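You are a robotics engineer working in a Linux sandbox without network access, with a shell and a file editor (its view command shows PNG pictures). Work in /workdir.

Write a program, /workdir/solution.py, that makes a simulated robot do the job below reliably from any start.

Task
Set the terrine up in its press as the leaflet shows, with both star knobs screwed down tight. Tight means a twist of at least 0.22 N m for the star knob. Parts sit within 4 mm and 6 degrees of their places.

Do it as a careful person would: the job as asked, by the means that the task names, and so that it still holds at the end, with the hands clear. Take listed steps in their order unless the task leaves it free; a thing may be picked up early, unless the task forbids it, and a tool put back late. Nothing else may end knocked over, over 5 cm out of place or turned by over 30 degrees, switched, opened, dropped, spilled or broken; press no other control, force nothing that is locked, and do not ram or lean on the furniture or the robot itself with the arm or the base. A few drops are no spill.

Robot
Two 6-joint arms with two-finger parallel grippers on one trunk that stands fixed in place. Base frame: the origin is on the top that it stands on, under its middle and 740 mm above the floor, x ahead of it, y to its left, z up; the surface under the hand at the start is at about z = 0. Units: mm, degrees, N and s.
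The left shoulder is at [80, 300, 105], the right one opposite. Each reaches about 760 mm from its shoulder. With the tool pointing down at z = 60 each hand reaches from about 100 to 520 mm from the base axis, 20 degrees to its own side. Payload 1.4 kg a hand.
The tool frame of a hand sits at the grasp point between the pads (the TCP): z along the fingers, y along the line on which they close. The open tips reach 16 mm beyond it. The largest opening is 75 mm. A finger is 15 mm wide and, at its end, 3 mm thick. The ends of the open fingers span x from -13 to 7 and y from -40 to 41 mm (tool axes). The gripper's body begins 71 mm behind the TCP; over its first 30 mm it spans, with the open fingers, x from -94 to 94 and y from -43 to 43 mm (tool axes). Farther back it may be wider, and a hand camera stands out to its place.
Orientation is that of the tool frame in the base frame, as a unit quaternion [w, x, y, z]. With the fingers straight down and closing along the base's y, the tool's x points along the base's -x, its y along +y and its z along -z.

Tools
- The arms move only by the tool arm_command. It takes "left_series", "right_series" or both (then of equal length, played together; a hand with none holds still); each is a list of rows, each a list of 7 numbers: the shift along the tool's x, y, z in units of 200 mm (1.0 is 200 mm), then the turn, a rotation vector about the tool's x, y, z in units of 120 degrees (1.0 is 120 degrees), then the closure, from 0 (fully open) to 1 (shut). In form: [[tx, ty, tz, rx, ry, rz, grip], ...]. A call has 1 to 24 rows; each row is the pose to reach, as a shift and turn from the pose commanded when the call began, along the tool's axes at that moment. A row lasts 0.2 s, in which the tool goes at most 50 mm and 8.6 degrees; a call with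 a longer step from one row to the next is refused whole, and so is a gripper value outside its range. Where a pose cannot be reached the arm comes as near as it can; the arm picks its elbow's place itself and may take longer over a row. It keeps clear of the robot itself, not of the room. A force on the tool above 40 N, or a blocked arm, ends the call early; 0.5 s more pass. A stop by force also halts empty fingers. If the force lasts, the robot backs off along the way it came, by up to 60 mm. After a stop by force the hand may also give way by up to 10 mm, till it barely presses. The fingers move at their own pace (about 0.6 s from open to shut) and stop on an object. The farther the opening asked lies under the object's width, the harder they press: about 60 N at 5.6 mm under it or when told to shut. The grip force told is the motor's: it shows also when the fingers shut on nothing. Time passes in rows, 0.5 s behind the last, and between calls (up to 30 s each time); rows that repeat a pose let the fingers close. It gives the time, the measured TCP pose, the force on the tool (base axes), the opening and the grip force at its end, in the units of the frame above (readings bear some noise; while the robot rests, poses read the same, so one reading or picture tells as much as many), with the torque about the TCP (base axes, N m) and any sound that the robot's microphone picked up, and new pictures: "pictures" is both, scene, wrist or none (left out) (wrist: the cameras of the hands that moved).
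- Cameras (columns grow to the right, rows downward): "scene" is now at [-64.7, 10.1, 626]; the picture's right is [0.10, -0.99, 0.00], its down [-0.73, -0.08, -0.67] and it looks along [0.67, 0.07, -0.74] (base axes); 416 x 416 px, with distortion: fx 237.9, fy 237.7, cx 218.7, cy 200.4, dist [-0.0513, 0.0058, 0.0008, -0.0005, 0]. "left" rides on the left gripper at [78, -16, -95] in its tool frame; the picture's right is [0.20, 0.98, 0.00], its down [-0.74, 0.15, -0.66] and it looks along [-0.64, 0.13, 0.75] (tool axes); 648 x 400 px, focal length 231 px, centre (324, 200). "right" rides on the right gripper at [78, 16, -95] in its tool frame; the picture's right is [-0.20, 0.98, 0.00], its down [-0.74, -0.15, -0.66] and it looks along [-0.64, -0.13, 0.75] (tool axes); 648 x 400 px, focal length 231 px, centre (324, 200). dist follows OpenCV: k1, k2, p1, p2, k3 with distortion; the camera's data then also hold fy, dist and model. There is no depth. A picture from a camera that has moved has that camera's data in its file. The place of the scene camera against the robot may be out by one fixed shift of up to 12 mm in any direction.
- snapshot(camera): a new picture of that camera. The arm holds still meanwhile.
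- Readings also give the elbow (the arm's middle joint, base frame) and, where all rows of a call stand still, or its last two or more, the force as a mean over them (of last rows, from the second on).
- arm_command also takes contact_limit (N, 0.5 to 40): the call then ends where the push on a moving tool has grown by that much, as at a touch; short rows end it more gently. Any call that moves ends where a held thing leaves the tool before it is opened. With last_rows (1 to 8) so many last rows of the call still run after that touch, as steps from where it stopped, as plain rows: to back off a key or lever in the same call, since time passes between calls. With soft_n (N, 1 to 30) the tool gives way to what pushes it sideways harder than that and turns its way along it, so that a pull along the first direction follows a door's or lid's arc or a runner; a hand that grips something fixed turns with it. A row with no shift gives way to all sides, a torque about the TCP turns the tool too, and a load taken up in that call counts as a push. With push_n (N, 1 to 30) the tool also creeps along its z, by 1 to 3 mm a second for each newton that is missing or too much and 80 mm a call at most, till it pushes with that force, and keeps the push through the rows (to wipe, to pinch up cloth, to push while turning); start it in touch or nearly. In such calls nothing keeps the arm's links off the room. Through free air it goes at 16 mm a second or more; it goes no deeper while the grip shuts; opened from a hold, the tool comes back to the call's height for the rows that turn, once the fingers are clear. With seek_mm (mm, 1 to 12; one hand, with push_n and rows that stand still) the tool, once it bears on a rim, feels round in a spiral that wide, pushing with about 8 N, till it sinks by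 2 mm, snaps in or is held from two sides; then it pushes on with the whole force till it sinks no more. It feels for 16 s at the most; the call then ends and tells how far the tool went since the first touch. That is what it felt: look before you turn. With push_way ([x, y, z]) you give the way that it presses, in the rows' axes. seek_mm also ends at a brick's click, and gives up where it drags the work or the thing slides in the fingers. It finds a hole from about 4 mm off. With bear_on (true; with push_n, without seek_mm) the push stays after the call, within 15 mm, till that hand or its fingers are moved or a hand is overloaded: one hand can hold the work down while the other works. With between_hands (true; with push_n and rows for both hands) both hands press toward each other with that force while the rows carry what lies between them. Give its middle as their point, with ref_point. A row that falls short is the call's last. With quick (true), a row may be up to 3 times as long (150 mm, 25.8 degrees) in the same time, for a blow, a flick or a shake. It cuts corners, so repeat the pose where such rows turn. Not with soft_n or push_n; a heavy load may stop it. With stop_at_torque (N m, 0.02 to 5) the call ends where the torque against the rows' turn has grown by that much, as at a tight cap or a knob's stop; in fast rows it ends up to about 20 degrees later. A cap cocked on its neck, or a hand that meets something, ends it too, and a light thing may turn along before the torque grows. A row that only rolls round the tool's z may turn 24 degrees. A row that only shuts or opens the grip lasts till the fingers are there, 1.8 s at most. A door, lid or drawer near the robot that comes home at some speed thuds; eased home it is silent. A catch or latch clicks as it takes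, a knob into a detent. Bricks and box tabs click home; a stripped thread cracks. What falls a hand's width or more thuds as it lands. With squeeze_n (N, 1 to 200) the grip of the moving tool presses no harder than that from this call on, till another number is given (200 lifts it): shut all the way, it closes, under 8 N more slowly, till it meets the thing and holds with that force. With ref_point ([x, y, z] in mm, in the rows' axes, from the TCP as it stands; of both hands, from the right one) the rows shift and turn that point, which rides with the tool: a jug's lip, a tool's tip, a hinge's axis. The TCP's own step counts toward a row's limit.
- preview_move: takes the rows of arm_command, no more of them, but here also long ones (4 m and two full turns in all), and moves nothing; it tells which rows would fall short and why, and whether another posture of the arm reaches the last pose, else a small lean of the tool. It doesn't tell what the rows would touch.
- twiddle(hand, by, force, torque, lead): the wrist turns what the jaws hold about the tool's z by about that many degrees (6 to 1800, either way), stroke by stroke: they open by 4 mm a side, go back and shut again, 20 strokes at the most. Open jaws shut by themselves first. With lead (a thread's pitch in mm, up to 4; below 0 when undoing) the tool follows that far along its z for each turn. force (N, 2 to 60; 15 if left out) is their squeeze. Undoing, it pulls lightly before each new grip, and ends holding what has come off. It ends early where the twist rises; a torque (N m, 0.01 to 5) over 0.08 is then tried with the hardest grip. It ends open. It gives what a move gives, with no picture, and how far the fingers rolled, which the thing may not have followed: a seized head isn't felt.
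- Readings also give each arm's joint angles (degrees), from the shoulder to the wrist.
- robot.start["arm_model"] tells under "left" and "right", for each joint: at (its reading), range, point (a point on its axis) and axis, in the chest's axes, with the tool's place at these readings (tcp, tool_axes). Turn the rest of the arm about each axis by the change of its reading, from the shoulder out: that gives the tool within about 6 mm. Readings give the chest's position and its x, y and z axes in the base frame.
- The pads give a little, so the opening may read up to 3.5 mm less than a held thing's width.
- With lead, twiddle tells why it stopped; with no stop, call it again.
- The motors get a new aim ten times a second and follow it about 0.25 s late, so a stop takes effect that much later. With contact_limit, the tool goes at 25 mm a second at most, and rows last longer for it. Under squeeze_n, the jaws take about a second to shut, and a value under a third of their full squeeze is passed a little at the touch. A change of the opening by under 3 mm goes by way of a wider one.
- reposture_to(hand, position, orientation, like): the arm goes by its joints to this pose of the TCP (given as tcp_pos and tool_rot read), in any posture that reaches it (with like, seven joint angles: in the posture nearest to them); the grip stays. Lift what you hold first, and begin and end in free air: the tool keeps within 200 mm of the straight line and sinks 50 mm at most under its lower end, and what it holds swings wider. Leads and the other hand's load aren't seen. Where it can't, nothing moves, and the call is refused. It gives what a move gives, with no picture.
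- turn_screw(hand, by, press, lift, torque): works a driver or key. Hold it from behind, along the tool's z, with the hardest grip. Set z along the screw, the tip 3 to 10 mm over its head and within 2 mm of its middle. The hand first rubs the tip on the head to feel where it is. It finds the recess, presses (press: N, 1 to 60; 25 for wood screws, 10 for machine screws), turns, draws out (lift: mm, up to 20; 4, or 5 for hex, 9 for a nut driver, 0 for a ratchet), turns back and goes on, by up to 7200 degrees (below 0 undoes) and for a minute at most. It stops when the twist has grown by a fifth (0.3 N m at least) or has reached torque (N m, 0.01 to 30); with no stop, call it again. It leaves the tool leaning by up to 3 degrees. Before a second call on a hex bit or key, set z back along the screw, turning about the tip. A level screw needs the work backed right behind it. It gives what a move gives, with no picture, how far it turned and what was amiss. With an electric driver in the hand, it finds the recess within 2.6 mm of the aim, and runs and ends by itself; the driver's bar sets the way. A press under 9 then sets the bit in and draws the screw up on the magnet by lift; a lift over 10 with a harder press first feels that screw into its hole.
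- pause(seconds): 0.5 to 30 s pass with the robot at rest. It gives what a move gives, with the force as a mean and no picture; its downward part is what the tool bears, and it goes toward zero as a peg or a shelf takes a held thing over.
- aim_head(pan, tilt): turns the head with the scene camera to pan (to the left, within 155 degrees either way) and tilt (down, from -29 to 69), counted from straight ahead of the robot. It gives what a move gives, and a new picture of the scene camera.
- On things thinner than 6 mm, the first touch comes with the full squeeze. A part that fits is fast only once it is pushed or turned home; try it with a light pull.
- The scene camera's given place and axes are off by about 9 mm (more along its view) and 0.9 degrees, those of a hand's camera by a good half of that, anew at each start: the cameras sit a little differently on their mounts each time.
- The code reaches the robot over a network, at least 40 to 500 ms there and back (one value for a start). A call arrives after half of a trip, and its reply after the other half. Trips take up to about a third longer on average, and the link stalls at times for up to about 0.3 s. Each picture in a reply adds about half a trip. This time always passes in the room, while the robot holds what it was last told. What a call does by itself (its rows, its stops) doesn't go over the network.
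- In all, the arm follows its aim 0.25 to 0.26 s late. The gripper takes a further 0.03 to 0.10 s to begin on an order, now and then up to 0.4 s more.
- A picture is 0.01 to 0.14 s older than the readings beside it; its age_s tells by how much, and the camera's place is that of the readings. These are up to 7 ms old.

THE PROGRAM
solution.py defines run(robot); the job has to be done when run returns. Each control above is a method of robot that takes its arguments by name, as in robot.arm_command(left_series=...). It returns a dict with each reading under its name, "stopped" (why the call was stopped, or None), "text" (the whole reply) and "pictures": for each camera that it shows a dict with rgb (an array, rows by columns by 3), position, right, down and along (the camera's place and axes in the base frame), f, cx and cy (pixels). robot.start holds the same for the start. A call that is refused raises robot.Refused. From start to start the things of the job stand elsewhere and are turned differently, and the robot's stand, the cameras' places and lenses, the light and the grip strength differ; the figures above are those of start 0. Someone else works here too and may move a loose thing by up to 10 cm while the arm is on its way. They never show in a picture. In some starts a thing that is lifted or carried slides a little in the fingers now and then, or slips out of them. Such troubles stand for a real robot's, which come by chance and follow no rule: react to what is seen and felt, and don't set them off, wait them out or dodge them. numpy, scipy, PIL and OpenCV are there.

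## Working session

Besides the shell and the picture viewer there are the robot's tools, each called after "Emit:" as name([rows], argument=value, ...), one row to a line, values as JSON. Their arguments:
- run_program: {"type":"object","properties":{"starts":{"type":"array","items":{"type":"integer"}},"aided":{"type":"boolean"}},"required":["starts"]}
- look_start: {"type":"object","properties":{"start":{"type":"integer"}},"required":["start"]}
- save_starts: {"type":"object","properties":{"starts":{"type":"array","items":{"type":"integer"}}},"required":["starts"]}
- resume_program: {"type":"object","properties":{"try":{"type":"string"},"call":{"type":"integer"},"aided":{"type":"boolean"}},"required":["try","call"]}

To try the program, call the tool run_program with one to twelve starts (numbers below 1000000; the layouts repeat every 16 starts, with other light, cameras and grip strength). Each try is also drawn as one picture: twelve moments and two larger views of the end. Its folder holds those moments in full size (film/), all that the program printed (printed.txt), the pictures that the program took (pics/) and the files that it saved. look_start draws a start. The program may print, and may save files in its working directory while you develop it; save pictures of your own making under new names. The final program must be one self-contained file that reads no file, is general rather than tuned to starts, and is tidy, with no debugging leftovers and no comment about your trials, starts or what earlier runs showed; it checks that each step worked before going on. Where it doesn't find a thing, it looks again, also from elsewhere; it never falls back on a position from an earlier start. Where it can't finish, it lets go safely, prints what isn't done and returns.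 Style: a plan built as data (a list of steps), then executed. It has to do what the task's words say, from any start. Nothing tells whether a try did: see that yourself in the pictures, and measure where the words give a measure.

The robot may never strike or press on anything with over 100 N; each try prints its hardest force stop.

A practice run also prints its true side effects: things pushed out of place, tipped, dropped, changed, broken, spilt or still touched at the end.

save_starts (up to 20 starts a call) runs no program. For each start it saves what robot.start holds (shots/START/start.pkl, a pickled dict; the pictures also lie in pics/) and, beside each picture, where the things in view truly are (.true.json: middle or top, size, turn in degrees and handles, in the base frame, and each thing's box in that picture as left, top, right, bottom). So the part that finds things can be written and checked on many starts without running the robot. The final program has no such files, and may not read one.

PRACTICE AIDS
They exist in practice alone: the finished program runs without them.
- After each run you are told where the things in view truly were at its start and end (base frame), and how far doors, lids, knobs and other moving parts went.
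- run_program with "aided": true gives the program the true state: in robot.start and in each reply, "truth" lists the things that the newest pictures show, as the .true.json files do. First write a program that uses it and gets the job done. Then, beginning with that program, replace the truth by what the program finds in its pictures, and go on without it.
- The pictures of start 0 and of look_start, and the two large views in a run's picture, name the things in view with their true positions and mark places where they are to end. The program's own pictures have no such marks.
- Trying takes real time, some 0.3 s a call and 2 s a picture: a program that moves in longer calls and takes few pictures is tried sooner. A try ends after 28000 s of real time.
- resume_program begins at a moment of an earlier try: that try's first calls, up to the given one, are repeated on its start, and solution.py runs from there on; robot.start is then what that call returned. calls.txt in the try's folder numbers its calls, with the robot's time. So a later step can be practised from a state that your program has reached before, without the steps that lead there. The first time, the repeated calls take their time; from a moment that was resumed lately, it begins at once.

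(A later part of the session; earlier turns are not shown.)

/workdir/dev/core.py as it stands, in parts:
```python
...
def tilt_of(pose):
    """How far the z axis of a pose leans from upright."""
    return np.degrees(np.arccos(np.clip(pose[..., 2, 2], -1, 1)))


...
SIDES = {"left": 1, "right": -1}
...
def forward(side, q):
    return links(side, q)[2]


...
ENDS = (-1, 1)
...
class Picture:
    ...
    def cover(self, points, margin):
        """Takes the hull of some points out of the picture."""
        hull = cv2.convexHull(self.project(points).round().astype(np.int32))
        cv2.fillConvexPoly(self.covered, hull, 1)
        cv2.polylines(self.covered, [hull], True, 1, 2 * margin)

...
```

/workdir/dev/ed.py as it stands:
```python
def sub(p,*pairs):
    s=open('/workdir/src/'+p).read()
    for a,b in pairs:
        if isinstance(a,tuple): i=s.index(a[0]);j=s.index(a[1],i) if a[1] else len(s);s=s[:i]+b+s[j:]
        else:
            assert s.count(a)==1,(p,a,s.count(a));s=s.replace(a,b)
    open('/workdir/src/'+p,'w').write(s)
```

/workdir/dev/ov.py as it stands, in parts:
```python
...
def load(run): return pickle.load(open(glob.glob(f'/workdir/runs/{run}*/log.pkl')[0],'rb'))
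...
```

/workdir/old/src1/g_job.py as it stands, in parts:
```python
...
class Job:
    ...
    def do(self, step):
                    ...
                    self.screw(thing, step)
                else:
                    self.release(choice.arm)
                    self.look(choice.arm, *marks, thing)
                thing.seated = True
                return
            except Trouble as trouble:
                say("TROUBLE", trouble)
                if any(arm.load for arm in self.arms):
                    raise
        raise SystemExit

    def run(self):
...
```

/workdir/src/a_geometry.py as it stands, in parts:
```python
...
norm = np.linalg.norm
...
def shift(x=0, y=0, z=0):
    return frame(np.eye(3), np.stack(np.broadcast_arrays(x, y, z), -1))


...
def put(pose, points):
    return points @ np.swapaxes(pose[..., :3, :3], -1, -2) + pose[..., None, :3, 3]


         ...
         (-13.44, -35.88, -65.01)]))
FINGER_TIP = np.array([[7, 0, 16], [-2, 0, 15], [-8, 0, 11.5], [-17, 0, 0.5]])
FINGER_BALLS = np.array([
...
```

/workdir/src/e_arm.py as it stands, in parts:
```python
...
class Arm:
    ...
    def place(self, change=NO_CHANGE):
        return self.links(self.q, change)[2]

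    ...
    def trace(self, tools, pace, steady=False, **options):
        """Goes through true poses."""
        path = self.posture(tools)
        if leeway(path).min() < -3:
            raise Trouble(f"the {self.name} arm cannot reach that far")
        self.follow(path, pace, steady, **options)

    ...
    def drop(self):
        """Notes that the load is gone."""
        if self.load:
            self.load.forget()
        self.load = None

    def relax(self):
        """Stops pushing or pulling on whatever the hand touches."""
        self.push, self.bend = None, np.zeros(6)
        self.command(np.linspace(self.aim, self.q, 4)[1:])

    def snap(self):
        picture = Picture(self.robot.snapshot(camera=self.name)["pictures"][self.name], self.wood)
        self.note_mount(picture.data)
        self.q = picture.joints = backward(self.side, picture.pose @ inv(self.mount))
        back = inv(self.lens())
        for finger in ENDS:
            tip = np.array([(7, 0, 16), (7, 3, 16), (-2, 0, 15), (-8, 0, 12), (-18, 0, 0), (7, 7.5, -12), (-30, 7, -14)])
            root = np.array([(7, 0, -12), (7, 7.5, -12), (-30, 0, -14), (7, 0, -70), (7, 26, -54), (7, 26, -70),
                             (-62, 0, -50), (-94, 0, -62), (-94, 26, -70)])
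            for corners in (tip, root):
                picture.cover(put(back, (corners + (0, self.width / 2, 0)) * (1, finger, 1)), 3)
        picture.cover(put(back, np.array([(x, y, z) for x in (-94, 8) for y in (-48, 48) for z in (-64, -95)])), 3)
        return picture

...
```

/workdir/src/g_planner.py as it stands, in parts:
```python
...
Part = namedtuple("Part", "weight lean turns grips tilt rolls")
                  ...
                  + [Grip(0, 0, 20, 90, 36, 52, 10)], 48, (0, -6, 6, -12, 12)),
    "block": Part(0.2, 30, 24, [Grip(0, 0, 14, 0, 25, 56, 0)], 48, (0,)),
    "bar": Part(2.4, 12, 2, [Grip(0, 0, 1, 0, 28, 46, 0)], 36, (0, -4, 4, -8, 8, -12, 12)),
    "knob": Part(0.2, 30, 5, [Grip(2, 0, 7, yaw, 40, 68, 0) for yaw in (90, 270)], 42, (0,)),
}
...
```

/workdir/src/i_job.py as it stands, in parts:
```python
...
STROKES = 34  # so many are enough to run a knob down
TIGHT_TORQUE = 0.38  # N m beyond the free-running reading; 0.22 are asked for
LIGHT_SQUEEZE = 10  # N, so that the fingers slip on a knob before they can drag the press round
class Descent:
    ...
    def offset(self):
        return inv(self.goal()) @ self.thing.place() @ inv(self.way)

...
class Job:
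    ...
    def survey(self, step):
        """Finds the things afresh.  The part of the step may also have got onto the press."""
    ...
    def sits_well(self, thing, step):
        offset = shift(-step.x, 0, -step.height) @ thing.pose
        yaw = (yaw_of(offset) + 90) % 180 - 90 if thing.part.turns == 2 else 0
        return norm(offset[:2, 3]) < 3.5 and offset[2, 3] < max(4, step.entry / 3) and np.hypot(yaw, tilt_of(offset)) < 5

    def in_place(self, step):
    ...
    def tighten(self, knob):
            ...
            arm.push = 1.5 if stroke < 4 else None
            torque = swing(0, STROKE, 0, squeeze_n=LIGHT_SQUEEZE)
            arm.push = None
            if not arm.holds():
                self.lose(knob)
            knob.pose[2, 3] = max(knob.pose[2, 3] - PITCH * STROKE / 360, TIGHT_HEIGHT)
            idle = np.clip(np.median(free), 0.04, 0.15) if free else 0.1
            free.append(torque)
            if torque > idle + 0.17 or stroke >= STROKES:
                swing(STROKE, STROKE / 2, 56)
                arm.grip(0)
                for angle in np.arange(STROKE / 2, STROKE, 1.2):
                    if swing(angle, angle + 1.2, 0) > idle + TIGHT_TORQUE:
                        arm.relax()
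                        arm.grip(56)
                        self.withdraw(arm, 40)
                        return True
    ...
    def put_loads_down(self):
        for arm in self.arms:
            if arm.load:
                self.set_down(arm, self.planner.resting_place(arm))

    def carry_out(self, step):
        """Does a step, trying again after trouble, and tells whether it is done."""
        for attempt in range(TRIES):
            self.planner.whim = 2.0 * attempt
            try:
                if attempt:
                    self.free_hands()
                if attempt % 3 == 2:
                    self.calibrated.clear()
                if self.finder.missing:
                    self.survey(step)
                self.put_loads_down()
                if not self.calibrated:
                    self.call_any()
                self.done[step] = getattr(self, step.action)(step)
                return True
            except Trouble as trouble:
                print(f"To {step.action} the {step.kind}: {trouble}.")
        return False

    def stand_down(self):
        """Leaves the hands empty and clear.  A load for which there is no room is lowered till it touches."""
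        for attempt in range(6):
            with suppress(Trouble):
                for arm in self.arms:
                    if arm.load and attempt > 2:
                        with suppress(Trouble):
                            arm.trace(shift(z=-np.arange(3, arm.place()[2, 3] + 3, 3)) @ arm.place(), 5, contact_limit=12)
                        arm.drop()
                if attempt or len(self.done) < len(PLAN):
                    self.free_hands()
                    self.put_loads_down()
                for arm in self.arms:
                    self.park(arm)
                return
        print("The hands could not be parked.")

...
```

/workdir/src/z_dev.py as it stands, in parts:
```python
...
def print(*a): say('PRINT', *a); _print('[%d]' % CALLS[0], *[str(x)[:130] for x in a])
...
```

```bash
cd /workdir; awk -F'[][]' '($2>=394 && $2<=430)' runs/021_start86/say.txt | grep -v "settle.glide\|obs head" | cut -c1-190; awk -F'[][]' '($2>=455)' runs/021_start78/say.txt | grep -v "settle.glide\|obs head" | cut -c1-150
```

```text
[394]       mv fasten.tighten.swing [389.4 257.6 146.5] yaw 107.8 F [-1.5, 0.9, -1.1] T [-0.03, -0.02, -0.04] w 55.9 0.0
[395]       mv fasten.tighten.swing [391.8 256.3 145.8] yaw 36.2 F [-3.8, -1.5, -0.1] T [0.21, -0.15, 0.12] w 40.7 9.1
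[396]       mv fasten.tighten.swing [389.3 257.  146.2] yaw 107.9 F [0.7, -0.9, 0.4] T [-0.05, 0.03, -0.03] w 56.6 0.0
[397]       mv fasten.tighten.swing [388.6 259.8 145.6] yaw 37.8 F [-1.4, -1.6, -0.9] T [0.09, -0.01, 0.24] w 41.4 12.6
[398]       mv fasten.tighten.swing [389.3 256.4 146. ] yaw 108.1 F [-0.9, 1.0, -1.3] T [-0.04, 0.01, -0.04] w 56.2 0.0
[399]    REPLY: stopped in row 13 (left hand): the held thing left the tool; the commanded pose is now the measured one ['stopped in row 13 (left hand): the held thing left the tool; the com
[399]       mv fasten.tighten.swing [406.1 241.3 147.4] yaw 41.3 F [0.0, -1.6, -0.2] T [-0.05, 0.0, -0.06] w 30.4 0.2
[399] PRINT To fasten the knob: the left arm stopped: stopped in row 13 (left hand): the held thing left the tool; the commanded pose is now the measured one.
[406]    obs left press OK s0.71 l848 [-1.5  1.8  0.5  0.7  0.6 -0.1] wide s0.71 alone s0.66 [ 0.4 -0.1  0.  -0.  -0.1 -0. ] at [357.5 141.9  66.8] err [ 5.5 -6.1 -0.2] yaw -0.5 tilt 0
[406]    obs left knob OK s0.66 l240 [-1.  -0.8 -1.  -0.8 -1.8 -1.1] wide s0.74 at [392.5 255.4 132.9] err [ 7.5 -6.6 -1.1] yaw 3.0 tilt 0
[408]    obs left press OK s0.63 l720 [-0.4 -1.6  0.8 -0.3 -0.   0.1] wide s0.63 alone s0.65 [ 0.4  0.3 -0.1  0.1 -0.1  0. ] at [357.5 141.8  66.8] err [ 5.5 -6.2 -0.2] yaw -0.5 tilt 0
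[408]    obs left knob OK s0.70 l188 [-0.  -0.1  0.5  0.4 -0.1 -0.1] wide s0.75 at [392.6 255.5 133.3] err [ 7.6 -6.5 -0.7] yaw 2.9 tilt 0
[408]    SEAT knob True [118.8  -0.8 121.7] yaw 105.3 tilt 2.3
[408] CHOOSE knob 11.02 ('left', (2, 0, 7, 270), array([ 25.4,  -4. , 160.2])) 0.0s
[409]       mv tighten.approach.travel [380.7 253.  187.1] yaw 106.9 F [-2.7, 0.2, -2.1] T [0.03, 0.01, 0.05] w 56.2 0.0
[410]    obs left knob OK s0.67 l245 [ 0.5 -0.9 -1.2 -0.  -0.3 -0.7] wide s0.75 at [392.7 255.7 133. ] err [ 7.7 -6.3 -1. ] yaw 2.1 tilt 0
[411]       mv tighten.approach.glide [384.1 254.1 178.4] yaw 106.1 F [0.1, -0.3, 1.1] T [0.02, 0.01, 0.07] w 56.2 0.0
[412]    obs left knob OK s0.70 l256 [-0.6 -0.5 -0.4  0.1  0.2 -0.6] wide s0.76 at [392.9 255.8 132.7] err [ 7.9 -6.2 -1.3] yaw 1.5 tilt 0
[413]       mv tighten.approach.glide [387.5 257.2 152.5] yaw 105.5 F [2.9, -0.1, 2.1] T [0.02, 0.05, 0.03] w 56.2 0.1
[415]       mv fasten.tighten.swing [390.9 257.  141.8] yaw 35.0 F [-3.3, -1.7, -0.1] T [0.07, -0.03, 0.28] w 41.4 12.7
[416]       mv fasten.tighten.swing [389.6 259.8 145.9] yaw 69.6 F [3.8, 0.4, 0.9] T [-0.04, 0.01, -0.06] w 55.5 0.1
[417]       mv fasten.tighten.grip [388.4 256.5 145.5] yaw 69.4 F [2.2, -1.0, 0.9] T [0.02, 0.08, -0.05] w 41.0 58.3
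[418]       mv fasten.tighten.swing [388.6 257.7 145.1] yaw 69.3 F [-5.0, -2.3, -0.1] T [0.6, -0.41, 0.18] w 41.0 58.0
[419]       mv fasten.tighten.swing [388.7 257.4 145.1] yaw 69.0 F [-0.8, -2.2, 0.2] T [0.2, -0.12, 0.39] w 41.0 57.7
[420]       mv fasten.tighten.swing [388.7 257.3 145.7] yaw 68.2 F [4.4, -4.5, 3.3] T [0.36, 0.0, 0.47] w 41.0 57.7
[421]       mv fasten.tighten.swing [388.7 257.3 145.6] yaw 67.2 F [0.4, -2.5, -1.1] T [0.2, 0.03, 0.45] w 41.0 57.3
[422]       mv fasten.tighten.swing [388.7 257.4 145.5] yaw 66.2 F [-0.3, -2.5, 0.1] T [0.28, 0.07, 0.46] w 41.0 58.1
[423]       mv fasten.tighten.swing [388.8 257.4 145.3] yaw 64.9 F [-3.4, -2.9, -3.1] T [0.53, -0.24, 0.48] w 41.0 57.9
[424]       mv fasten.tighten.swing [388.7 257.4 145.3] yaw 64.0 F [-2.7, -3.6, -1.4] T [0.54, -0.16, 0.52] w 41.0 57.6
[425]       mv fasten.tighten.relax [388.6 257.3 145.2] yaw 64.0 F [0.0, -0.2, 0.2] T [0.21, -0.05, 0.05] w 41.0 57.9
[426]       mv fasten.tighten.grip [388.6 257.4 145.2] yaw 64.0 F [-1.0, -1.2, -0.5] T [0.04, 0.0, 0.01] w 55.9 0.1
[427]       mv tighten.withdraw.glide [382.3 261.  186.1] yaw 64.0 F [-3.5, -0.3, -2.4] T [0.02, -0.05, 0.01] w 55.9 0.1
[429] PRINT The terrine is in its press and both knobs are tight.
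[429] PRINT real 2162 cpu 77
[455]       mv fasten.tighten.swing [434.2  98.5 142. ] yaw 8.1 F [-4.8, 0.4, 0.7] T [0.06, -0.05, 0.22] w 41.5 10.8
[456]       mv fasten.tighten.swing [431.2  98.3 147.6] yaw 78.8 F [-2.9, 2.2, -2.4] T [-0.01, -0.01, -0.04] w 56.5 0.0
[457]       mv fasten.tighten.swing [434.2  98.2 145.5] yaw 8.1 F [-4.3, 0.2, 0.2] T [0.06, -0.13, 0.26] w 41.5 11.3
[458]       mv fasten.tighten.swing [431.5  98.4 146.5] yaw 78.8 F [-6.7, 3.6, -3.5] T [0.06, -0.02, -0.02] w 55.5 0.0
[459]       mv fasten.tighten.swing [434.5  97.1 143.4] yaw 8.4 F [-2.6, -0.4, 1.0] T [0.03, -0.03, 0.28] w 41.5 12.7
[460]       mv fasten.tighten.swing [431.4  97.6 147.7] yaw 78.8 F [-3.3, 1.9, -0.6] T [-0.01, 0.03, -0.03] w 55.5 0.0
[461]       mv fasten.tighten.swing [432.9 104.6 145.5] yaw 9.0 F [-5.3, 1.3, 1.1] T [0.08, -0.13, 0.32] w 41.5 13.3
[462]       mv fasten.tighten.swing [431.3  98.1 146.9] yaw 78.8 F [-2.1, 2.2, -1.5] T [-0.05, -0.02, -0.04] w 55.5 0.1
[463]       mv fasten.tighten.swing [433.9 100.9 146.1] yaw 8.5 F [-0.9, -2.5, 1.5] T [0.05, -0.23, 0.3] w 41.5 12.8
[464]       mv fasten.tighten.swing [431.4  97.6 146.7] yaw 78.7 F [-2.6, 2.2, -2.1] T [-0.04, 0.01, -0.06] w 56.5 0.1
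[465]       mv fasten.tighten.swing [434.1  99.5 145.7] yaw 8.2 F [-6.4, 2.4, -0.4] T [0.05, -0.13, 0.24] w 41.5 11.5
[466]       mv fasten.tighten.swing [431.4  97.8 146.6] yaw 79.0 F [-2.0, 2.3, -0.2] T [-0.08, 0.06, -0.11] w 56.5 0.1
[467]       mv fasten.tighten.swing [434.3  99.  145.2] yaw 8.6 F [-6.2, 1.9, -0.2] T [0.09, -0.2, 0.34] w 41.5 13.2
[468]       mv fasten.tighten.swing [433.8  98.8 145.3] yaw 42.9 F [4.7, -0.8, 0.4] T [0.0, 0.05, -0.08] w 56.5 0.0
[469]       mv fasten.tighten.grip [432.4  97.8 145.2] yaw 42.9 F [1.6, -2.0, -0.1] T [0.06, -0.05, 0.05] w 41.0 59.0
[470]       mv fasten.tighten.swing [432.7  99.  145.3] yaw 42.9 F [-1.6, -1.7, -3.9] T [0.05, -0.11, 0.23] w 41.0 59.3
[471]       mv fasten.tighten.swing [432.7  98.8 144.5] yaw 42.6 F [-5.0, 1.0, 0.1] T [0.16, -0.29, 0.4] w 41.0 58.8
[472]       mv fasten.tighten.swing [432.8  98.9 144.8] yaw 42.2 F [-5.2, 1.2, -0.3] T [0.27, -0.16, 0.52] w 41.0 59.1
[473]       mv fasten.tighten.swing [432.8  99.1 145.4] yaw 41.5 F [0.0, -2.4, 0.7] T [0.2, 0.03, 0.58] w 41.0 59.5
[474]       mv fasten.tighten.relax [432.5  98.7 145. ] yaw 41.6 F [-0.8, 0.9, 0.9] T [0.0, -0.2, 0.06] w 41.0 59.6
[475]       mv fasten.tighten.grip [432.5  98.6 144.9] yaw 41.6 F [-0.9, 0.9, -1.0] T [-0.03, 0.0, 0.02] w 56.0 0.0
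[476]       mv tighten.withdraw.glide [427.3 104.2 186.7] yaw 41.3 F [-5.2, 2.2, -3.1] T [-0.01, -0.05, 0.05] w 56.0 0.0
[478] PRINT The terrine is in its press and both knobs are tight.
[478] PRINT real 2443 cpu 102
```

```bash
cd /workdir; cat > dev/t1.py <<'E'
from ov import *
for d in sorted(glob.glob('/workdir/runs/018*/')+glob.glob('/workdir/runs/02*/')):
    L=pickle.load(open(d+'log.pkl','rb'));seqs=[];cur=[];tilts=[]
    for e in L:
        if e['kind']!='move': continue
        if 'approach' in e['who'] and 'tighten' in e['who'] and cur: seqs.append(cur);cur=[]
        if e['who'][-1]=='swing' and e['w']<50 and len(e['aims'])>9: cur.append(e['tq'][2])
        if e['load'] and e['load'][0] in('block','knob') and 'travel' in e['who']:
            s=SIDES[e['h']];T=forward(s,e['aims'][:8])@e['load'][1];tilts.append('%s%.0f'%(e['load'][0][0],tilt_of(T).max()))
    if cur: seqs.append(cur)
    print(d.split('/')[-2][-2:],' | '.join('%d med %.2f max %.2f end %s'%(len(c),np.median(c),max(c[:-3] or [0]),' '.join('%.2f'%x for x in c[-3:])) for c in seqs),' '.join(tilts))
E
./py dev/t1.py
```

```text
48 31 med 0.07 max 0.12 end 0.09 0.17 0.33 | 33 med 0.08 max 0.21 end 0.19 0.16 0.29 b3 b3 k3 k6 k7 k2
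49 29 med 0.07 max 0.12 end 0.08 0.06 0.28 | 29 med 0.08 max 0.13 end 0.08 0.09 0.27 b3 b6 k3 k4
50 29 med 0.06 max 0.10 end 0.04 0.05 0.31 | 30 med 0.08 max 0.10 end 0.08 0.05 0.34 b4 b3 k3 k10
51 30 med 0.07 max 0.12 end 0.02 0.12 0.28 | 30 med 0.07 max 0.12 end 0.06 0.24 0.36 b5 b6 k7 k19
52 29 med 0.07 max 0.12 end 0.06 0.08 0.33 | 30 med 0.09 max 0.14 end 0.03 0.21 0.57 b9 b8 k5 k2
53 30 med 0.07 max 0.14 end 0.10 0.07 0.30 | 32 med 0.08 max 0.23 end 0.25 0.25 0.30 b1 b2 k2 k2
54 30 med 0.08 max 0.12 end 0.06 0.18 0.33 | 30 med 0.07 max 0.12 end 0.08 0.07 0.33 b5 b4 k7 k3
55  
56 29 med 0.07 max 0.15 end 0.08 0.07 0.31 | 30 med 0.10 max 0.14 end 0.10 0.15 0.28 b2 b3 k11 k2 k5
57 30 med 0.08 max 0.13 end 0.04 0.08 0.29 | 35 med 0.09 max 0.20 end 0.21 0.21 0.23 b4 b3 k3 k11
58 30 med 0.07 max 0.10 end 0.11 0.08 0.32 | 30 med 0.07 max 0.10 end 0.04 0.09 0.36 b7 b9 k1 k1
59 30 med 0.07 max 0.11 end 0.04 0.12 0.36 | 29 med 0.07 max 0.10 end 0.07 0.07 0.31 b2 b2 k4 k2
60 30 med 0.06 max 0.12 end 0.08 0.07 0.31 | 30 med 0.07 max 0.11 end 0.00 0.19 0.33 b5 b5 k10 k8
61 30 med 0.07 max 0.13 end 0.08 0.06 0.40 | 31 med 0.06 max 0.13 end 0.06 0.18 0.32 b4 b4 k4 k3
62 30 med 0.08 max 0.13 end 0.10 0.12 0.33 | 30 med 0.06 max 0.10 end 0.07 0.10 0.38 b8 b6 k3 k2
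63 30 med 0.08 max 0.14 end 0.10 0.11 0.35 | 30 med 0.07 max 0.14 end 0.03 0.15 0.33 b2 b2 k1 k8
64 30 med 0.06 max 0.11 end 0.06 0.10 0.33 | 30 med 0.08 max 0.12 end 0.15 0.11 0.34 b3 b7 k9 k4
65 30 med 0.07 max 0.13 end 0.09 0.08 0.34 | 30 med 0.08 max 0.12 end 0.05 0.12 0.34 b5 b5 k3 k2
66 30 med 0.07 max 0.12 end 0.09 0.04 0.31 | 30 med 0.08 max 0.12 end 0.07 0.07 0.32 b3 b2 k4 k6
67 30 med 0.07 max 0.16 end 0.09 0.04 0.35 | 30 med 0.08 max 0.15 end 0.05 0.17 0.30 b2 b4 k3 k18
68 30 med 0.07 max 0.13 end 0.07 0.20 0.31 | 30 med 0.09 max 0.13 end 0.09 0.11 0.37 b1 b6 k4 k8
69 30 med 0.07 max 0.10 end 0.06 0.08 0.37 | 29 med 0.09 max 0.12 end 0.11 0.10 0.34 b3 b1 k3 k7
70  b6 b3
71  b10 b4
72 35 med 0.07 max 0.18 end 0.15 0.15 0.20 b5 b6 k10 k2
73 30 med 0.08 max 0.14 end 0.12 0.09 0.41 | 31 med 0.09 max 0.13 end 0.09 0.20 0.33 b4 b9 k2 k6
74  
75 30 med 0.06 max 0.11 end 0.08 0.17 0.34 | 29 med 0.07 max 0.10 end 0.07 0.06 0.31 b2 b1 k6 k11
76 32 med 0.08 max 0.11 end 0.21 0.22 0.29 | 30 med 0.07 max 0.12 end 0.04 0.17 0.39 b7 b4 k3 k8
77  
78 31 med 0.08 max 0.12 end 0.09 0.23 0.39 | 30 med 0.07 max 0.13 end 0.07 0.09 0.03 | 7 med 0.28 max 0.32 end 0.30 0.24 0.34 b2 b4 k5 k4
79  
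80 31 med 0.09 max 0.16 end 0.09 0.22 0.22 | 18 med 0.27 max 0.32 end 0.29 0.29 0.33 | 30 med 0.08 max 0.19 end 0.06 0.20 0.33 b3 b2 k2 k3
83  
86 30 med 0.07 max 0.12 end 0.04 0.10 0.28 | 32 med 0.08 max 0.12 end 0.12 0.24 -0.06 | 1 med 0.28 max 0.00 end 0.28 b6 b8 k7 k5
87 30 med 0.08 max 0.12 end 0.02 0.19 0.28 | 29 med 0.08 max 0.13 end 0.08 0.09 0.34 b3 b7 k2 k4
```

```bash
cd /workdir; cat > dev/e1.py <<'E'
from ed import sub
sub('i_job.py',
("""                self.put_loads_down()
                if not self.calibrated:""","""                if any(arm.load for arm in self.arms):
                    self.put_loads_down()
                    self.survey(step)
                if not self.calibrated:"""),
("if torque > idle + 0.17 or stroke >= STROKES:","if torque > STIFF_TORQUE or stroke >= STROKES:"),
("TIGHT_TORQUE = 0.38  #","STIFF_TORQUE = 0.19  # N m that the wrist reads when a knob begins to bear on the bar\nTIGHT_TORQUE = 0.38  #"),
("""        return norm(offset[:2, 3]) < 3.5 and offset[2, 3] < max(4, step.entry / 3) and np.hypot(yaw, tilt_of(offset)) < 5
""","""        down = offset[2, 3] < max(4, step.entry / 3)
        return down and norm(offset[:2, 3]) < 3.5 and np.hypot(yaw, tilt_of(offset)) < 5
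"""),
("""                        with suppress(Trouble):
                            arm.trace(shift(z=-np.arange(3, arm.place()[2, 3] + 3, 3)) @ arm.place(), 5, contact_limit=12)
                        arm.drop()
""","""                        arm.lower_load()
"""),
)
sub('e_arm.py',
("""    def relax(self):""","""    def lower_load(self):
        \"\"\"Goes straight down till the load rests on something, so that it can be let go.\"\"\"
        with suppress(Trouble):
            self.trace(shift(z=-np.arange(3, self.place()[2, 3] + 3, 3)) @ self.place(), 5, contact_limit=12)
        self.drop()

    def relax(self):"""),
("""        for finger in ENDS:
            tip = np.array([(7, 0, 16), (7, 3, 16), (-2, 0, 15), (-8, 0, 12), (-18, 0, 0), (7, 7.5, -12), (-30, 7, -14)])
            root = np.array([(7, 0, -12), (7, 7.5, -12), (-30, 0, -14), (7, 0, -70), (7, 26, -54), (7, 26, -70),
                             (-62, 0, -50), (-94, 0, -62), (-94, 26, -70)])
            for corners in (tip, root):
                picture.cover(put(back, (corners + (0, self.width / 2, 0)) * (1, finger, 1)), 3)
        picture.cover(put(back, np.array([(x, y, z) for x in (-94, 8) for y in (-48, 48) for z in (-64, -95)])), 3)
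""","""        for finger, corners in product(ENDS, FINGER_HULLS):
            picture.cover(put(back, (corners + (0, self.width / 2, 0)) * (1, finger, 1)), 3)
        picture.cover(put(back, PALM_HULL), 3)
"""))
sub('a_geometry.py',
("FINGER_TIP = ","""FINGER_HULLS = (
    np.array([(7, 0, 16), (7, 3, 16), (-2, 0, 15), (-8, 0, 12), (-18, 0, 0), (7, 7.5, -12), (-30, 7, -14)]),
    np.array([(7, 0, -12), (7, 7.5, -12), (-30, 0, -14), (7, 0, -70), (7, 26, -54), (7, 26, -70), (-62, 0, -50),
              (-94, 0, -62), (-94, 26, -70)]))
PALM_HULL = np.array(list(product((-94, 8), (-48, 48), (-64, -95))))
FINGER_TIP = """))
sub('g_planner.py',('Part(0.2, 30, 24','Part(0.2, 15, 24'),('Part(0.2, 30, 5','Part(0.2, 15, 5'))
E
./py dev/e1.py && ./mk.sh; awk 'length>120{print FILENAME": "FNR": "length}' src/[a-i]_*.py; cat dev/mockall.sh; cat dev/smoke.py | head -40; ./py dev/smoke.py 2>&1 | tail -5
```

```text
cd /workdir/dev; (python3 mock.py 0 1 2 3 4 5 6 7 > /tmp/m1 2>&1 & python3 mock.py 8 9 10 11 12 13 14 15 > /tmp/m2 2>&1; wait; cat /tmp/m1 /tmp/m2 | uniq | cut -c1-330 | head -70)
# runs the built solution.py on a mock robot with stored head pictures and useless wrist pictures
import os;os.environ['OPENBLAS_NUM_THREADS']='1'
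import sys,pickle,numpy as np,runpy
os.makedirs('/tmp/smoke',exist_ok=True);os.chdir('/tmp/smoke')
import importlib.util
sp=importlib.util.spec_from_file_location('sol','/workdir/solution.py');sol=importlib.util.module_from_spec(sp);sp.loader.exec_module(sol)
from scipy.spatial.transform import Rotation
S=pickle.load(open('/workdir/dev/scenes.pkl','rb'))['014_start0']
class Mock:
    class Refused(Exception): pass
    def __init__(s):
        s.start=pickle.load(open('/workdir/shots/0/start.pkl','rb'));s.o=dict(s.start);s.o.pop('pictures')
        s.M={h:sol.frame(Rotation.from_quat(np.roll(s.o[h+'_tool_rot'],-1)).as_matrix(),s.o[h+'_tcp_pos']) for h in sol.SIDES};s.n=0
    def arm_command(s,**k):
        for h,side in sol.SIDES.items():
            if h+'_series' in k:
                R=np.array(k[h+'_series']);M=s.M[h]=s.M[h]@sol.twist(R[-1,:6]*np.repeat([200,120],3));q=sol.backward(side,M)
                s.o[h+'_tcp_pos']=M[:3,3];s.o[h+'_tool_rot']=np.roll(Rotation.from_matrix(M[:3,:3]).as_quat(),1);s.o[h+'_joint angles']=np.insert(q,2,0);s.o[h+'_gripper_width']=75*(1-R[-1,6])
        return dict(s.o,stopped=None,text='')
    def reposture_to(s,**k): return dict(s.o,stopped=None,text='')
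    def aim_head(s,pan,tilt): return dict(s.o,text='',pictures={'scene':S[{32:0,-32:1}.get(pan,2)]['data']})
    def snapshot(s,camera):
        d=dict(s.start['pictures'][camera]);C=s.M[camera]@sol.lens(sol.SIDES[camera]);d.update(position=C[:3,3],right=C[:3,0],down=C[:3,1],along=C[:3,2]);return dict(text='',pictures={camera:d})
sol.TRIES=2
sol.run(Mock())
[26] To place the tray: the press is not where it was thought to be.
[49] To place the tray: the press is not where it was thought to be.
[52] Not done: place the tray, place the mould, place the plate, place the block, place the block, place the bar, fasten the knob, fast
[52] real 64 cpu 64
```

```bash
cd /workdir; cat src/[a-i]_*.py > solution.py; python3 -m py_compile solution.py
```

```text
(no output)
```

Emit:
run_program(starts=[90,93])

```text
start 90: the program ran to its end; ended at 1268 s after 474 calls; force stops 0; side effects: none; picture: runs/022_start90/film.png
truly, at the start (base frame, mm): terrine press middle [295.0, -148.0, 67.0], turned -162.0 degrees; drip tray middle [384.0, 273.0, 10.0], turned -101.0 degrees; terrine mould middle [504.0, 262.0, 30.0], turned -99.0 degrees; pressing plate middle [510.0, -348.0, 18.0], turned -84.0 degrees; bridge bar middle [258.0, 196.0, 6.0], turned -91.0 degrees; pusher block middle [499.0, -124.0, 20.0], turned 0.0 degrees; pusher block middle [350.0, -300.0, 20.0], turned 78.0 degrees; star knob middle [296.0, -328.0, 12.0], turned 100.0 degrees; star knob middle [433.0, 60.0, 12.0], turned 167.0 degrees; tart shell middle [357.0, -487.0, 12.0], turned 124.0 degrees; salmon cone middle [463.0, -518.0, 49.0], turned 90.0 degrees; tart shell middle [277.0, -487.0, 12.0], turned 90.0 degrees; avocado cone middle [527.0, -518.0, 49.0],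 turned 90.0 degrees; pastry tray middle [317.0, -527.0, 6.0], turned -90.0 degrees; cone stand middle [495.0, -550.0, 15.0], turned -90.0 degrees; tart shell middle [357.0, -567.0, 12.0], turned 141.0 degrees
truly, at the end (base frame, mm): terrine press middle [295.0, -148.0, 67.0], turned -162.0 degrees; drip tray middle [295.0, -150.0, 21.0], turned 18.0 degrees; terrine mould middle [295.0, -149.0, 45.0], turned -162.0 degrees; pressing plate middle [294.0, -150.0, 78.0], turned 18.0 degrees; bridge bar middle [294.0, -149.0, 116.0], turned -162.0 degrees; pusher block middle [248.0, -165.0, 90.0], turned 112.0 degrees; star knob middle [183.0, -185.0, 134.0], turned 112.0 degrees; star knob middle [407.0, -112.0, 134.0], turned 177.0 degrees
To place the tray: the left arm stopped: stopped in row 9 (left hand): the held thing left the tool; the commanded pose is now the measured one.
To place the tray: the tray is not where it was thought to be.
The terrine is in its press and both knobs are tight.

start 93: the program ran to its end; ended at 1086 s after 406 calls; force stops 0; side effects: none; picture: runs/022_start93/film.png
truly, at the start (base frame, mm): terrine press middle [383.0, -185.0, 67.0], turned -99.0 degrees; drip tray middle [210.0, 97.0, 10.0], turned 139.0 degrees; terrine mould middle [563.0, 175.0, 30.0], turned -87.0 degrees; pressing plate middle [468.0, -436.0, 18.0], turned 173.0 degrees; bridge bar middle [254.0, -149.0, 6.0], turned -88.0 degrees; pusher block middle [502.0, -331.0, 20.0], turned -109.0 degrees; pusher block middle [491.0, -165.0, 20.0], turned 14.0 degrees; star knob middle [157.0, -109.0, 12.0], turned -172.0 degrees; star knob middle [278.0, -438.0, 12.0], turned 72.0 degrees; pump spout middle [405.0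, 552.0, 36.0], turned -90.0 degrees; terrine press leaflet middle [680.0, -147.0, 133.0], turned -91.0 degrees; tart shell middle [357.0, -587.0, 12.0], turned 124.0 degrees; tart shell middle [277.0, -587.0, 12.0], turned 90.0 degrees; salmon cone middle [463.0, -618.0, 49.0], turned 90.0 degrees; drying block middle [405.0, 630.0, 10.0], turned -90.0 degrees; avocado cone middle [527.0, -618.0, 49.0], turned 90.0 degrees
truly, at the end (base frame, mm): terrine press middle [381.0, -185.0, 67.0], turned -99.0 degrees; drip tray middle [382.0, -185.0, 21.0], turned 81.0 degrees; terrine mould middle [382.0, -184.0, 45.0], turned -99.0 degrees; pressing plate middle [380.0, -185.0, 78.0], turned -99.0 degrees; bridge bar middle [381.0, -186.0, 116.0], turned -99.0 degrees; pusher block middle [373.0, -233.0, 90.0], turned -43.0 degrees; pusher block middle [387.0, -139.0, 90.0], turned 81.0 degrees; star knob middle [400.0, -68.0, 134.0], turned -163.0 degrees; star knob middle [363.0, -302.0, 134.0], turned -178.0 degrees
The terrine is in its press and both knobs are tight.
```

View /workdir/runs/022_start90/film.png

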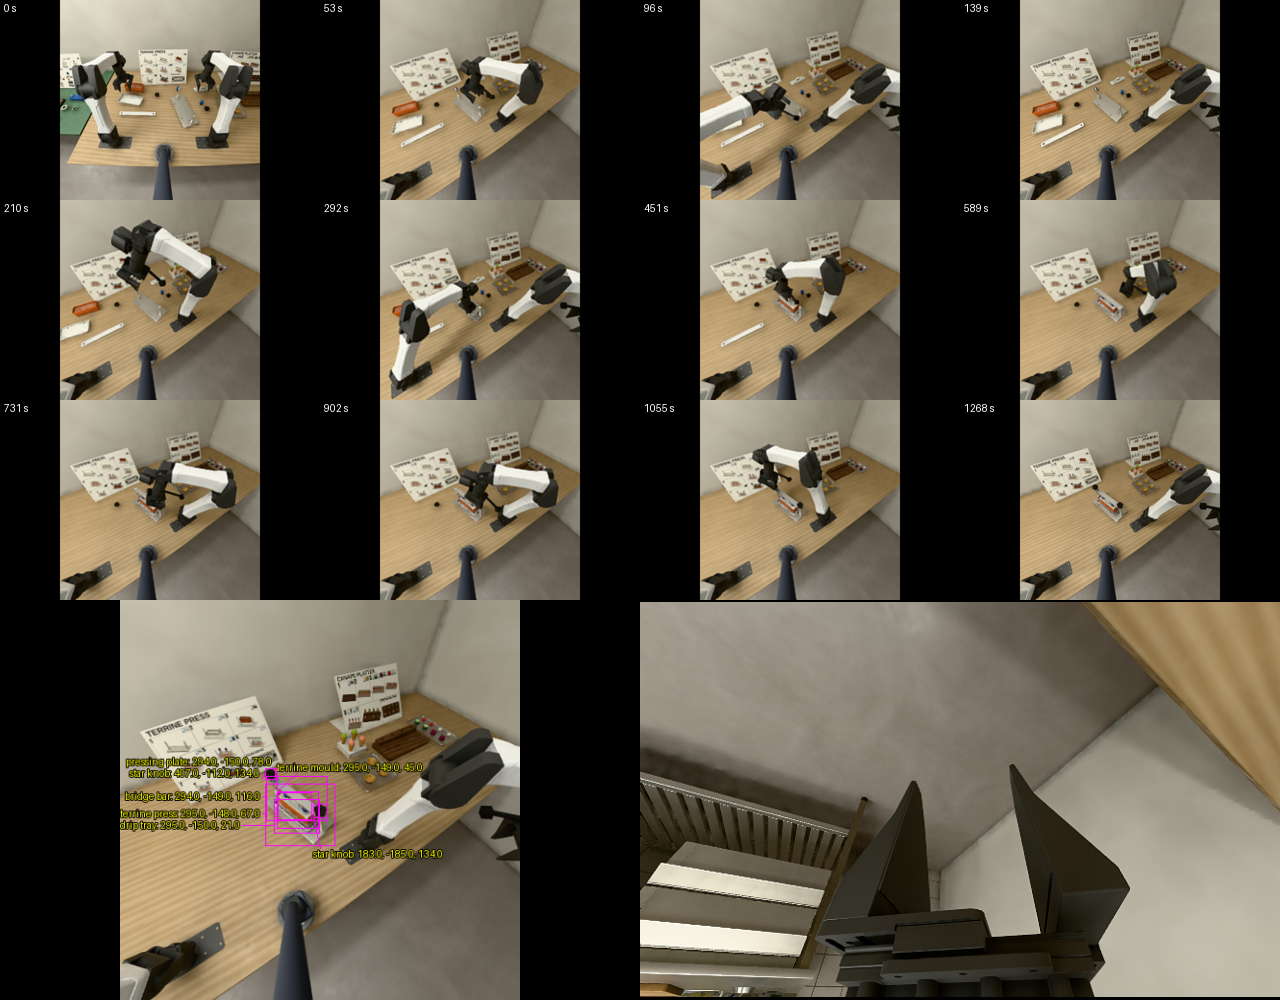

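```bash
cd /workdir; ls runs/022_start90 runs/022_start90/film; cat runs/022_start90/printed.txt | cut -c1-200
```

```text
runs/022_start90:
calls.txt
film
film.png
pics
printed.txt
solution.py

runs/022_start90/film:
00_0s.png
01_53s.png
02_96s.png
03_139s.png
04_210s.png
05_292s.png
06_451s.png
07_589s.png
08_731s.png
09_902s.png
10_1055s.png
11_1268s.png
To place the tray: the left arm stopped: stopped in row 9 (left hand): the held thing left the tool; the commanded pose is now the measured one.
To place the tray: the tray is not where it was thought to be.
The terrine is in its press and both knobs are tight.
```

```bash
cd /workdir; awk -F'[][]' '($2>=17 && $2<=45)' runs/021_start72/say.txt | grep -v "settle.glide\|obs head\|obs left press\|ADOPT [bkmp]" | cut -c1-330; cat > dev/t1.py <<'E'
from ov import *
L=load('021_start72')
for e in L:
    if e['kind']=='move' and 20<=e['n']<=27:
        s=SIDES[e['h']]
        print(e['n'],e['who'],len(e['aims']),e['w'],e['f'],e['tq'], forward(s,e['aims'][-1])[:3,3], forward(s,e['q'])[:3,3], tilt_of(forward(s,e['q'])))
E
./py dev/t1.py; head -40 runs/022_start90/calls.txt | tr '\n' ';'; ls runs/022_start90/pics | head -40 | tr '\n' ' '
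```

```text
[17] CHOOSE tray 14.73 ('left', (0, -41.25, 5.5, 0), array([ 0., -6.,  0.])) 0.1s
[19]    obs left tray OK s0.71 l994 [-2.1 -1.3  1.6  0.2  0.3  0.3] wide s0.71 at [264.8 339.8  10. ] err [ 0.8 -0.2  0. ] yaw -0.1 tilt 0
[21]    obs left tray OK s0.68 l1169 [ 0.3 -0.1  0.1 -0.1  0.2 -0.1] wide s0.68 at [265.1 339.6  10. ] err [ 1.1 -0.4  0. ] yaw -0.1 tilt 0
[25]    REPLY: stopped in row 9 (left hand): the held thing left the tool; the commanded pose is now the measured one ['stopped in row 9 (left hand): the held thing left the tool; the commanded pose is now the measured one']
[25] PRINT To place the tray: the left arm stopped: stopped in row 9 (left hand): the held thing left the tool; the commanded pose is now the measured one.
[32] ADOPT tray 1.27 (array([264.4, 336.7,  -0. ]), -16, 0) 1.65[264 337   0] 1.58[264 337   0] 0.87[394  84   9] 0.85[395  85  10] 0.82[413  97  14]
[32] CHOOSE tray 19.68 ('left', (0, -41.25, 5.5, 0), array([0., 0., 0.])) 0.1s
[36]    obs left tray OK s0.72 l1009 [-1.4 -1.1  0.7  0.1  0.3 -0.1] wide s0.73 at [264.6 336.6  10. ] err [ 0.6 -0.4  0. ] yaw -0.1 tilt 0
[38]    obs left tray OK s0.69 l1164 [-0.2  0.1 -0.2 -0.1  0.   0. ] wide s0.68 at [264.5 336.7  10. ] err [ 0.5 -0.3  0. ] yaw -0.0 tilt 0
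[44]    obs left tray* OK s0.63 l1084 [-0.8  0.  -0.6 -0.2  0.1  0. ] wide s0.71 wide s0.70 wide s0.70 at [263.3 337.6  35.4] err [-0.7  0.6  0.4] yaw 0.3 tilt 0
20 ['take', 'approach', 'glide'] 7 28.0 [0.4, 1.2, 1.3] [0.01, 0.03, -0.01] [246.44 304.24  53.05] [246.8 304.2  56. ] 174.6210223486086
22 ['take', 'approach', 'glide'] 6 28.0 [-1.1, -0.1, 1.0] [0.01, 0.05, 0.0] [248.05 302.82  26.7 ] [248.7 303.2  29. ] 174.72788557616047
23 ['approach', 'settle', 'glide'] 4 28.0 [1.4, 0.9, 3.1] [0.02, 0.11, -0.01] [248.53 301.39  17.76] [249.9 302.2  20.5] 175.11756531093914
24 ['fetch', 'take', 'grip'] 2 2.4 [1.0, 0.2, 5.7] [0.12, -0.04, 0.03] [248.53 301.39  17.76] [250.2 301.9  20.5] 174.96665848725024
25 ['take', 'withdraw', 'glide'] 9 0.0 [-0.4, -0.2, 0.0] [0.0, -0.01, -0.02] [252.56 303.14  50.35] [250.5 302.6  45.2] 174.86186394805023
26 ['carry_out', 'free_hands', 'grip'] 2 15.2 [-0.9, 0.9, 1.0] [0.01, 0.04, 0.02] [250.5 302.6  45.2] [250.5 302.6  45.2] 174.86186394805023
27 ['free_hands', 'withdraw', 'glide'] 8 15.2 [2.0, 0.3, -1.6] [0.0, -0.11, -0.06] [249.57 304.18  81.91] [247.7 302.7  77.9] 174.86186394805014
1 5.8 s arm_command;2 6.9 s arm_command;3 12.3 s arm_command;4 13.4 s arm_command;5 14.6 s aim_head;6 16.2 s aim_head;7 18.2 s aim_head;8 35.9 s arm_command;9 38.5 s arm_command;10 38.7 s snapshot;11 39.0 s snapshot;12 44.8 s arm_command;13 46.1 s arm_command;14 46.3 s snapshot;15 52.7 s arm_command;16 56.2 s arm_command;17 56.3 s snapshot;18 63.1 s arm_command;19 63.2 s snapshot;20 68.9 s arm_command;21 74.3 s arm_command;22 76.2 s arm_command;23 81.1 s arm_command;24 84.3 s arm_command;25 84.5 s snapshot;26 84.8 s snapshot;27 88.9 s arm_command;28 89.0 s snapshot;29 95.5 s arm_command;30 96.8 s arm_command;31 96.9 s snapshot;32 102.1 s arm_command;33 102.2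 s snapshot;34 111.0 s arm_command;35 112.2 s arm_command;36 112.4 s snapshot;37 114.7 s arm_command;38 114.9 s snapshot;39 117.0 s arm_command;40 118.4 s arm_command;000_left.json 000_left.png 000_right.json 000_right.png 000_scene.json 000_scene.png 007_scene.json 007_scene.png 008_scene.json 008_scene.png 009_scene.json 009_scene.png 013_right.json 013_right.png 014_right.json 014_right.png 018_right.json 018_right.png 022_right.json 022_right.png 025_right.json 025_right.png 034_left.json 034_left.png 035_left.json 035_left.png 038_left.json 038_left.png 042_left.json 042_left.png 045_left.json 045_left.png 049_left.json 049_left.png 051_left.json 051_left.png 062_scene.json 062_scene.png 063_scene.json 063_scene.png 
```

```bash
cd /workdir; cat > dev/t1.py <<'E'
from ov import *
from collections import defaultdict
D=defaultdict(list)
for d in sorted(glob.glob('/workdir/runs/018*/')+glob.glob('/workdir/runs/02[01]*/')):
    L=pickle.load(open(d+'log.pkl','rb'));last=None
    for e in L:
        if e['kind']=='move': last=e
        if e['kind']=='obs' and e['fit'] and e['thing']!='press' and e['fit'][3]>20:
            w='head' if e['h']=='head' else 'approach' if 'approach' in last['who'] and 'tighten' not in last['who'] else 'lift' if 'take' in last['who'] else 'held' if e['held'] else None
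            if w: D[e['thing'],w].append(e['fit'][2])
for k in sorted(D): print(k,len(D[k]),np.percentile(D[k],[0,2,5,10,25,50,90]))
E
./py dev/t1.py; grep -h "ADOPT block" runs/02[01]*/say.txt | awk '{print $0}' | grep -oE "\) [01]\.[0-9]+\[" | tr -d ')[ ' | sort -n | awk '{a[NR]=$1}END{print a[1],a[int(NR*.05)+1],a[int(NR*.25)],a[int(NR/2)],a[NR]}'
```

```text
('bar', 'approach') 101 [0.39 0.56 0.66 0.7  0.8  0.89 0.96]
('bar', 'head') 204 [0.79 0.79 0.82 0.89 0.93 0.95 0.97]
('bar', 'held') 183 [0.3  0.4  0.47 0.56 0.62 0.68 0.84]
('bar', 'lift') 49 [0.62 0.63 0.63 0.64 0.7  0.84 0.95]
('block', 'approach') 127 [0.57 0.73 0.76 0.83 0.92 0.94 0.95]
('block', 'head') 347 [0.48 0.9  0.91 0.93 0.95 0.96 0.97]
('block', 'held') 125 [0.61 0.67 0.69 0.71 0.78 0.9  0.95]
('block', 'lift') 62 [0.61 0.65 0.68 0.7  0.84 0.95 0.97]
('knob', 'approach') 124 [0.67 0.69 0.7  0.71 0.73 0.76 0.84]
('knob', 'head') 393 [0.68 0.78 0.79 0.8  0.82 0.85 0.89]
('knob', 'held') 132 [0.63 0.64 0.68 0.72 0.75 0.81 0.86]
('knob', 'lift') 61 [0.6  0.64 0.65 0.65 0.71 0.75 0.84]
('mould', 'approach') 103 [0.02 0.22 0.68 0.73 0.78 0.83 0.92]
('mould', 'head') 128 [0.6  0.7  0.72 0.74 0.76 0.79 0.86]
('mould', 'held') 79 [0.65 0.67 0.7  0.72 0.74 0.8  0.93]
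('mould', 'lift') 47 [0.34 0.48 0.7  0.73 0.78 0.82 0.93]
('plate', 'approach') 125 [0.01 0.06 0.47 0.59 0.65 0.7  0.74]
('plate', 'head') 168 [0.49 0.51 0.52 0.53 0.55 0.59 0.65]
('plate', 'held') 200 [0.06 0.46 0.47 0.49 0.52 0.58 0.69]
('plate', 'lift') 54 [0.17 0.2  0.49 0.55 0.6  0.64 0.72]
('tray', 'approach') 84 [0.01 0.02 0.61 0.65 0.72 0.77 0.86]
('tray', 'head') 117 [0.45 0.46 0.47 0.51 0.55 0.61 0.7 ]
('tray', 'held') 74 [0.33 0.56 0.57 0.59 0.62 0.68 0.76]
('tray', 'lift') 37 [0.44 0.51 0.54 0.56 0.6  0.64 0.78]
1.42 1.52 1.63 1.69 1.82
```

```bash
cd /workdir; grep -nE "obs [a-z]+ [a-z]+\* (FAIL|none)" runs/018*/say.txt runs/02[01]*/say.txt | grep -v fingers | sed 's/runs\///; s/\/say.txt:[0-9]*//' | cut -c1-210 | awk -F: '{c[$1]++; if(c[$1]<=4) print}' | head -30
```

```text
018_start57:[208]    obs left bar* none s0.39 l449 [-0.3 -0.1 -0.6 -0.1  2.1  0. ] wide s0.51 [-2.3  0.5  2.2  0.5  6.2  0.3] at [299.8 121.1 148. ] err [ 0.8  5.1 -1. ] yaw -1.1 tilt 26
021_start72:[225]    obs left bar* none s0.33 l439 [ 1.  -0.4 -0.1 -0.3 -0.4  0. ] wide s0.52 [-1.4 -0.1  0.3  0.1  5.2 -0.1] wide s0.55 [-14.8   0.5  -0.1   1.1   6.2   0.1] at [395.1  97.  144.5] err [-9.9 -6
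```

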